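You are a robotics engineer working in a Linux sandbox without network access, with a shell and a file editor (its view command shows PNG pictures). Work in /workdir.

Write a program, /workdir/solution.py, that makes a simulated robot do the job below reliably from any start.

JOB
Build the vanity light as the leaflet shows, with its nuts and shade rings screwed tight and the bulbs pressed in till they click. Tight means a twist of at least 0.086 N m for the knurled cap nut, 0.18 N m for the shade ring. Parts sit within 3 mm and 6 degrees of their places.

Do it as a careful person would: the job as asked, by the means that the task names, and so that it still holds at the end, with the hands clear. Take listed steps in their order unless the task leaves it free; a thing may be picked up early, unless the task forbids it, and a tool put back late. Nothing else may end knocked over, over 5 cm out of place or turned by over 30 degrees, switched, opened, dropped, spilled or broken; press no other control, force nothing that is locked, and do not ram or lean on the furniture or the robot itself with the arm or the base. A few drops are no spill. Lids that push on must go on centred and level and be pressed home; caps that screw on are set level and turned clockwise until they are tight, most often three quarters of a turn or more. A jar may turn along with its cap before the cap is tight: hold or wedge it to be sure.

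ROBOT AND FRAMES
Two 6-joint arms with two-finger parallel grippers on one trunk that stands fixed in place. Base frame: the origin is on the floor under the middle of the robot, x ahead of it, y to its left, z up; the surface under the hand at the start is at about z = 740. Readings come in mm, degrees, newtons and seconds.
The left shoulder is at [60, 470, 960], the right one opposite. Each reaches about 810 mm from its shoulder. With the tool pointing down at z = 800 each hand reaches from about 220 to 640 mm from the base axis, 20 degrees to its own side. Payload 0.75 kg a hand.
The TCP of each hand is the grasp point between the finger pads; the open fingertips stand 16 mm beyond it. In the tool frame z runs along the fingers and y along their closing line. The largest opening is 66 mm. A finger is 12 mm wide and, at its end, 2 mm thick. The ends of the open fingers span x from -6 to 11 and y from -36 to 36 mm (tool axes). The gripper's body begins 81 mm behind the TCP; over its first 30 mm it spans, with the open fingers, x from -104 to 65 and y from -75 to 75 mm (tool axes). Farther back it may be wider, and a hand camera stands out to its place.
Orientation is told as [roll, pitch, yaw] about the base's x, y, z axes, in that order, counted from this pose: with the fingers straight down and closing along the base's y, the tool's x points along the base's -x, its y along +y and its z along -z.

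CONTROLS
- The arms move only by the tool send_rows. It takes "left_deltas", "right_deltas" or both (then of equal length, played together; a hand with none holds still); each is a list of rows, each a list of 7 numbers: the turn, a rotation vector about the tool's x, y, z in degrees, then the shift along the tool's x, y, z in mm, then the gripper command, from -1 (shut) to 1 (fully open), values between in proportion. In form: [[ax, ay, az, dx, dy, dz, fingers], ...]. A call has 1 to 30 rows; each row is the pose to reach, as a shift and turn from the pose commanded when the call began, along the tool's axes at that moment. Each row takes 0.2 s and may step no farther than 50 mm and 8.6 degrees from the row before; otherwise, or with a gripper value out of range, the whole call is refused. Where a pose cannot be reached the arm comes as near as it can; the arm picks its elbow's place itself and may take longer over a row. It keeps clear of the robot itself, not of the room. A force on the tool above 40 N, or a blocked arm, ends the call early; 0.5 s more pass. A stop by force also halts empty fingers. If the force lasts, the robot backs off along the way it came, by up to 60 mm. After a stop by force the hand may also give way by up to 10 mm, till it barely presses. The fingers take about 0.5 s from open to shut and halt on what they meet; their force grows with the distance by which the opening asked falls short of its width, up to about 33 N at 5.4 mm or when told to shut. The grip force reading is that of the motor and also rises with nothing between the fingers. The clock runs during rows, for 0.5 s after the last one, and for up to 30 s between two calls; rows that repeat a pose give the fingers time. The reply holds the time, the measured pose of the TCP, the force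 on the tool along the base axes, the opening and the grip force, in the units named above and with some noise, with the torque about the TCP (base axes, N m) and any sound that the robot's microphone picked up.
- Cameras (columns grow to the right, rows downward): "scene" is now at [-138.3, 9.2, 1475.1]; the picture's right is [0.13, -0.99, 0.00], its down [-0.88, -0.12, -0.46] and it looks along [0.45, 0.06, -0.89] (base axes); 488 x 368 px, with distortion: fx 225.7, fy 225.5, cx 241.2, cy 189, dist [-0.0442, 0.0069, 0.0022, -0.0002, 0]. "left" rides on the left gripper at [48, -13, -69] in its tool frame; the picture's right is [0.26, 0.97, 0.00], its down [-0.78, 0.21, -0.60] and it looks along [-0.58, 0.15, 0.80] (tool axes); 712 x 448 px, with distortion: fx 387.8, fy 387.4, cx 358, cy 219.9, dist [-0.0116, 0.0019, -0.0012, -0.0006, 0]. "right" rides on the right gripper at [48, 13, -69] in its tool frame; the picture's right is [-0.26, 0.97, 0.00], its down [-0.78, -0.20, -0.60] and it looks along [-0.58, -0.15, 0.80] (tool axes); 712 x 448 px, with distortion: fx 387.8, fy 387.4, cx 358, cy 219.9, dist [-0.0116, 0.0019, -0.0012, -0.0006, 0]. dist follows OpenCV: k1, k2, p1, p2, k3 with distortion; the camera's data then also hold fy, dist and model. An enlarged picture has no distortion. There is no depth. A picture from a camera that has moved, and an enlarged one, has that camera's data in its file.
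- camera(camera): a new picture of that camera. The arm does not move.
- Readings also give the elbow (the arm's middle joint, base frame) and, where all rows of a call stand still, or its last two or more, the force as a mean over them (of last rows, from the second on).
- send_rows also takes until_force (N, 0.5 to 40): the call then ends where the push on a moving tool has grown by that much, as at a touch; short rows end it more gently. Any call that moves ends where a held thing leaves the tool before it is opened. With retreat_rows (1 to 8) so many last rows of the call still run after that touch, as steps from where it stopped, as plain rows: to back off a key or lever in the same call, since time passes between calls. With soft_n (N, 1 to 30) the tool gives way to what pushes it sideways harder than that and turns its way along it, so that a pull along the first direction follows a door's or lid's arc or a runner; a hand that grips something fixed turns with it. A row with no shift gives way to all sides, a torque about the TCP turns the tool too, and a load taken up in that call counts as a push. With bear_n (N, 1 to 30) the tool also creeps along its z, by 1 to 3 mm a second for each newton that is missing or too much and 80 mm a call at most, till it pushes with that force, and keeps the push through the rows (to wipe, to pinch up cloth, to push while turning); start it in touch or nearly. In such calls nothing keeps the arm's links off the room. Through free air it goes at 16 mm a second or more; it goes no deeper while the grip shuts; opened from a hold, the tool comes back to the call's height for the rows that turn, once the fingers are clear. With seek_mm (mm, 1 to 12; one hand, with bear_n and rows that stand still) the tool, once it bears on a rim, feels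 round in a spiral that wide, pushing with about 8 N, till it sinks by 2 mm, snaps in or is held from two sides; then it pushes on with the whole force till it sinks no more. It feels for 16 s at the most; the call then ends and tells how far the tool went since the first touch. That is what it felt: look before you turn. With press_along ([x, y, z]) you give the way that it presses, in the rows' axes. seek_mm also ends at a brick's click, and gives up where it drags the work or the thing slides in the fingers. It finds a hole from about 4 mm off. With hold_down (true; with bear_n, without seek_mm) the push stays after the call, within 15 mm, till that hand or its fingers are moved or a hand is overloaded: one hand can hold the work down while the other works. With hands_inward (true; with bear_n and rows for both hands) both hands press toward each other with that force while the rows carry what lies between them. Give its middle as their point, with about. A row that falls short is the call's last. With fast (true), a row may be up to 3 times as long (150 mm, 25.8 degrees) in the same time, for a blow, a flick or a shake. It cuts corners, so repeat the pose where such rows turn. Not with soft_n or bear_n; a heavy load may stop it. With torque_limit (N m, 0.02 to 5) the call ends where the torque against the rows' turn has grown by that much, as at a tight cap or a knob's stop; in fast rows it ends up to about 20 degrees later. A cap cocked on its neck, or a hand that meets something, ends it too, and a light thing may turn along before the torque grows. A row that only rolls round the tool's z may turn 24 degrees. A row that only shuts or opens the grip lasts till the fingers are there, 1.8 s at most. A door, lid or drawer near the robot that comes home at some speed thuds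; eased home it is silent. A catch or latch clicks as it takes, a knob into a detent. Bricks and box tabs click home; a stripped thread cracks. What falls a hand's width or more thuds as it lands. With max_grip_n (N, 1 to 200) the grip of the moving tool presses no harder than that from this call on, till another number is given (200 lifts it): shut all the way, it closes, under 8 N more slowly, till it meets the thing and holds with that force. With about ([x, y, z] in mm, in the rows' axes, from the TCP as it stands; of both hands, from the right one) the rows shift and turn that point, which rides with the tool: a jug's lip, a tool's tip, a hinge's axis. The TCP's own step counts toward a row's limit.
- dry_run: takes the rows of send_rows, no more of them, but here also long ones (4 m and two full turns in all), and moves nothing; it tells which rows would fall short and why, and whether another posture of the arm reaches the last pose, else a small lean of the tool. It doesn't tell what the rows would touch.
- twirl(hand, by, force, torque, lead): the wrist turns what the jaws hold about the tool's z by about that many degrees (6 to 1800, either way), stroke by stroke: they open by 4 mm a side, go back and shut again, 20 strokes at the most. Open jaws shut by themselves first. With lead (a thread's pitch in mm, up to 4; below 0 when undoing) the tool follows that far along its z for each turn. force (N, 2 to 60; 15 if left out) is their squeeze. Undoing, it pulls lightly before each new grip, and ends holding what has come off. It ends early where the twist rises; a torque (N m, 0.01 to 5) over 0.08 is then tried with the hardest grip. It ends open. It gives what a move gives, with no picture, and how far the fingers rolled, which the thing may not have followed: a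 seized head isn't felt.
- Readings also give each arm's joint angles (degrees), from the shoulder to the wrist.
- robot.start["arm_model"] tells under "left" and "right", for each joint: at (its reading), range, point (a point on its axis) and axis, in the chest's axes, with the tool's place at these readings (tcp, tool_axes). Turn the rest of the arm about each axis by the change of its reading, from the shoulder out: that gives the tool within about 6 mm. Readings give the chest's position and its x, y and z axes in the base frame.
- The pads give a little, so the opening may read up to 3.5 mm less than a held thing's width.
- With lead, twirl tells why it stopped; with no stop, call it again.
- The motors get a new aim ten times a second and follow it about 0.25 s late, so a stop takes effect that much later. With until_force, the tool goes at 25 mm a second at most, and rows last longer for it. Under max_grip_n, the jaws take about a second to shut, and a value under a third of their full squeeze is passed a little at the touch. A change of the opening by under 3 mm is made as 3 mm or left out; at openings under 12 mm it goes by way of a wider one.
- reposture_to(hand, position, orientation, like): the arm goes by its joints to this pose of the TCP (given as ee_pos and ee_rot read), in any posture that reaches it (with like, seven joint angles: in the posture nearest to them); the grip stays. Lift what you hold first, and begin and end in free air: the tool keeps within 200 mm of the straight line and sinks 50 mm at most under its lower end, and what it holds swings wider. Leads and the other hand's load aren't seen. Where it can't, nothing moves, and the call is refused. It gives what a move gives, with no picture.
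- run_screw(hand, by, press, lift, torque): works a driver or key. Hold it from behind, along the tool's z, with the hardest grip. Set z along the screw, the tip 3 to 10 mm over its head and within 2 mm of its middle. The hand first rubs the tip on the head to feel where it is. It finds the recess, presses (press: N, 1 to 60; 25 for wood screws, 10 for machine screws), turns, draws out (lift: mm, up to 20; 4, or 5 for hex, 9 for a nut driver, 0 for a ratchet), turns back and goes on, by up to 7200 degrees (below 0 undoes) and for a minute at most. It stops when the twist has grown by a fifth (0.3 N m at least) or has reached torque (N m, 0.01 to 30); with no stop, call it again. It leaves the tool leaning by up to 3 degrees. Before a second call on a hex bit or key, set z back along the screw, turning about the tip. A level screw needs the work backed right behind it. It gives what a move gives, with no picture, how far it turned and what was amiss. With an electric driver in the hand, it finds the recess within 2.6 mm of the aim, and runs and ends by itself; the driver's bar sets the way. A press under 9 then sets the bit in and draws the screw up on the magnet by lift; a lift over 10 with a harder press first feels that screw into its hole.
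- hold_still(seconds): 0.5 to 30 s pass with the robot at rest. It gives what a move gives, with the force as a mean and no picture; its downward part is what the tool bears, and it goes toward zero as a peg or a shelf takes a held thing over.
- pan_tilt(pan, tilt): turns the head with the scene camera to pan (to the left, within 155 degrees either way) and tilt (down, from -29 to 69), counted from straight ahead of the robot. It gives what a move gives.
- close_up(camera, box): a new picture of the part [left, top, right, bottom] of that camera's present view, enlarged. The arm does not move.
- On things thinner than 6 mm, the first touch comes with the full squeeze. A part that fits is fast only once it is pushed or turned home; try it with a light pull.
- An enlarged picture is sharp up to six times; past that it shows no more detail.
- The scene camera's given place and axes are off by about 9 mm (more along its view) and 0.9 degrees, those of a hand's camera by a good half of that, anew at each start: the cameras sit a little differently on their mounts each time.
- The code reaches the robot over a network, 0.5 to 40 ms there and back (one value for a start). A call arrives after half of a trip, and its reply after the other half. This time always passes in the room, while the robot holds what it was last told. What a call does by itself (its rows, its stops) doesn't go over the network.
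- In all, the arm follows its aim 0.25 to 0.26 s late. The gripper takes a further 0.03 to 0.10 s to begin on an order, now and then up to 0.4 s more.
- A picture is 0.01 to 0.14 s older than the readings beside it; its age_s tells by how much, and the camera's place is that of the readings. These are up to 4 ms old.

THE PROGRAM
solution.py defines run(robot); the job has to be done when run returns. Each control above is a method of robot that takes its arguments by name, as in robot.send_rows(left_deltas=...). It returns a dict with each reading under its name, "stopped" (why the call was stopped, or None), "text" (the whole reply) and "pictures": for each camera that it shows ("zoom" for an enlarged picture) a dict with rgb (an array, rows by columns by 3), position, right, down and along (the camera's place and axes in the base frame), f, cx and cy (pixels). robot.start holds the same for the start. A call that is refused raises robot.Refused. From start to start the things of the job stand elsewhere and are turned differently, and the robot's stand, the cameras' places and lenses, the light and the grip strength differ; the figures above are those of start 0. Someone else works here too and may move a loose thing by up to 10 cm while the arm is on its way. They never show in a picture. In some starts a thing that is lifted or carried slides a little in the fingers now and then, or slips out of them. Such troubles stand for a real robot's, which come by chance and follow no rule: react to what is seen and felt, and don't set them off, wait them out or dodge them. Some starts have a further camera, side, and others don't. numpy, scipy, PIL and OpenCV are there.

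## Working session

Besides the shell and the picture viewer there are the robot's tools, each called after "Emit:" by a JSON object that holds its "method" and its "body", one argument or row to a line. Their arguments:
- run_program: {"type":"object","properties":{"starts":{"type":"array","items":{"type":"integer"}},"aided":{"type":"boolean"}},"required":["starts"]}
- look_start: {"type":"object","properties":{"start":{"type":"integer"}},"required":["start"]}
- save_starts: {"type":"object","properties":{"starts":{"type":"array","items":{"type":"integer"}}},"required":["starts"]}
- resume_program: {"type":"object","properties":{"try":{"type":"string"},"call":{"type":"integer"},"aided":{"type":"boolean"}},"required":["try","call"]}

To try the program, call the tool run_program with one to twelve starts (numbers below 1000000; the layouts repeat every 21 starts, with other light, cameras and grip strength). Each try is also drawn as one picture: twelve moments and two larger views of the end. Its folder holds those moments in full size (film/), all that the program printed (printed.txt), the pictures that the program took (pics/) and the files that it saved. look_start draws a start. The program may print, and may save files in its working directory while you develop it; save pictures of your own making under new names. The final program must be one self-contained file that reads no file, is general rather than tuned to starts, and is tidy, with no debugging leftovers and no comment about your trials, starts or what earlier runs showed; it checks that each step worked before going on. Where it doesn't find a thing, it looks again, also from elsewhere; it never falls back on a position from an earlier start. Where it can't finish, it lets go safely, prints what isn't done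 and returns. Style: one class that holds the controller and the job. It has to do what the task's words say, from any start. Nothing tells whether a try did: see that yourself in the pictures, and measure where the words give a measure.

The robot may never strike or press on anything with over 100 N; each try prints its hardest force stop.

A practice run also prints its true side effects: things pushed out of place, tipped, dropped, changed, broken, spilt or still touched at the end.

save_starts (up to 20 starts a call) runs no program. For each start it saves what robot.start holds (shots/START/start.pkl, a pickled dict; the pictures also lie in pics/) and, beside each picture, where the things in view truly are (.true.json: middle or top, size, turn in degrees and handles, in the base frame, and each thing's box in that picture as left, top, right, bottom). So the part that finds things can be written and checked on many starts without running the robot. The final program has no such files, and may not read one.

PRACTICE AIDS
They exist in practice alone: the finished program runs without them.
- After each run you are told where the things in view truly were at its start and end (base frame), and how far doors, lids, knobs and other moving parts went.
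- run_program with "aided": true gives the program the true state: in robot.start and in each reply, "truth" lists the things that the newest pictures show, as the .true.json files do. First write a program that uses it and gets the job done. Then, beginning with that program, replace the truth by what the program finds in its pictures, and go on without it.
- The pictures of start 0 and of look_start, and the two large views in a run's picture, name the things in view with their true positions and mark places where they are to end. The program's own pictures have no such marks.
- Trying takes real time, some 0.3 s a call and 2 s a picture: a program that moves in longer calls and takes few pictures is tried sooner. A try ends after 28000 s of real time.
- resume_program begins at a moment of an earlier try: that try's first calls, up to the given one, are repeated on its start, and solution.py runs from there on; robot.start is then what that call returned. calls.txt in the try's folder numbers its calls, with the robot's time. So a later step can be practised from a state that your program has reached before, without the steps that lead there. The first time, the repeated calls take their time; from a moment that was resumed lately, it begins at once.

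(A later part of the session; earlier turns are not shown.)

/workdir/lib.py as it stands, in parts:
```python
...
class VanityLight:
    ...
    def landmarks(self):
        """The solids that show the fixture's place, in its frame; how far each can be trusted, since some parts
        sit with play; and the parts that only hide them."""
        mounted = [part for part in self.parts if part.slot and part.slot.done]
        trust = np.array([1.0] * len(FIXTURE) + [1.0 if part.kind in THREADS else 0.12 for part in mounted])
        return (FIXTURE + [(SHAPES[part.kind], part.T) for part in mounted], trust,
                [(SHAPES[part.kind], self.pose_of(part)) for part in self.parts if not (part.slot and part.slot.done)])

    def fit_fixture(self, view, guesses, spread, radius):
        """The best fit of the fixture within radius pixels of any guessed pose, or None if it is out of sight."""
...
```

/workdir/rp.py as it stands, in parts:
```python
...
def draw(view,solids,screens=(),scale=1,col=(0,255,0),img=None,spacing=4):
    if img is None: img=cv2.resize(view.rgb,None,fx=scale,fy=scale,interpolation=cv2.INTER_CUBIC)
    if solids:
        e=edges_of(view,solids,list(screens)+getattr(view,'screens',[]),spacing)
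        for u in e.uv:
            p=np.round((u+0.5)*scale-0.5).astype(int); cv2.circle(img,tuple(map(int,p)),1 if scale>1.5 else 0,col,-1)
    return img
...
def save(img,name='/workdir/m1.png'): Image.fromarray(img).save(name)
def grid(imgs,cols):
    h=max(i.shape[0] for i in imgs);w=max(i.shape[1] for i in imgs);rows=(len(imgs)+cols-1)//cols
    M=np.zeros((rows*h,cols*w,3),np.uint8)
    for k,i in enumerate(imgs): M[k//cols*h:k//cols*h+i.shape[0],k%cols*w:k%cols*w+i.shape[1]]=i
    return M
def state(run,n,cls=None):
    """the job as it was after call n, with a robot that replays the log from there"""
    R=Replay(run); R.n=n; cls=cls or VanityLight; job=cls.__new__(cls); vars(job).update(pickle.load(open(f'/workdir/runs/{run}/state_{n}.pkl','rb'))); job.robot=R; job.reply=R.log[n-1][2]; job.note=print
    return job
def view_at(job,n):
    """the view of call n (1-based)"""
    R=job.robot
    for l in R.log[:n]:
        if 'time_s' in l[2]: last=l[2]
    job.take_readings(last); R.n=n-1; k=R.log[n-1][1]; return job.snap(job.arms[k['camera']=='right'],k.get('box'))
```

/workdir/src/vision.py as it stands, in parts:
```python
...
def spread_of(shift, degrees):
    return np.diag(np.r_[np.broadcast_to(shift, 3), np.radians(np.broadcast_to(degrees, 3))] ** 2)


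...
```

```bash
cd /workdir && cat > an41.py <<'E'
from rp import *
ims=[]
for run,k,n in (('018_start6',177,179),('018_start10',240,242)):
    job=state(run,k); v=view_at(job,n); marks,tr,scr=job.landmarks(); f=job.fit_fixture(v,[job.fixture],spread_of(2,.5),10)
    v.rgb=(255*(v.rgb/255)**0.6).astype(np.uint8)
    ims.append(draw(v,[(s,f.T@T) for s,T in marks],scr,2)[:560])
save(grid(ims,1))
E
rm -f m1.png; python3 an41.py; grep -h -B1 -A1 ' seat ' runs/018_start{4,10}/notes.txt | grep -A1 'want 55.5' | grep -v '^--' | cut -c1-110
```

```text
[183 200.8]     seat 0.60 0.60 n107 [-1.29  0.82 70.12] tilt 10.3 want 55.5
[183 200.8]       TRUE [443.0, 150.0, 821.0] tilt 17 ft [810.0, 832.0] est-true [  2.5   0.6 -14.5]
[200 218.9]     seat 0.49 0.85 n41 [-0.72  0.22 57.62] tilt 1.2 want 55.5
[200 218.9]       TRUE [443.0, 9.0, 807.0] tilt 0 ft [805.0, 809.0] est-true [ 2.4  1.7 -0.5]
[217 238.2]     seat 0.44 0.45 n106 [-2.61  0.23 68.25] tilt 1.0 want 55.5
[217 238.2]       TRUE [445.0, 291.0, 823.0] tilt 34 ft [803.0, 844.0] est-true [  0.8  -0.4 -16.5]
[191 176.4]     seat 0.41 0.43 n108 [-0.87  0.97 75.67] tilt 1.9 want 55.5
[191 176.4]       TRUE [444.0, 251.0, 823.0] tilt 25 ft [807.0, 839.0] est-true [  4.6  -2.  -16.5]
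[210 193.2]     seat 0.61 0.87 n58 [-0.36 -0.14 56.94] tilt 0.8 want 55.5
[210 193.2]       TRUE [443.0, 390.0, 807.0] tilt 0 ft [805.0, 809.0] est-true [ 6.6 -1.7 -0.5]
[235 216.2]     seat 0.47 0.49 n108 [-0.05 -0.27 70.01] tilt 2.9 want 55.5
[235 216.2]       TRUE [444.0, 111.0, 823.0] tilt 26 ft [807.0, 839.0] est-true [  4.5  -2.6 -16.5]
```

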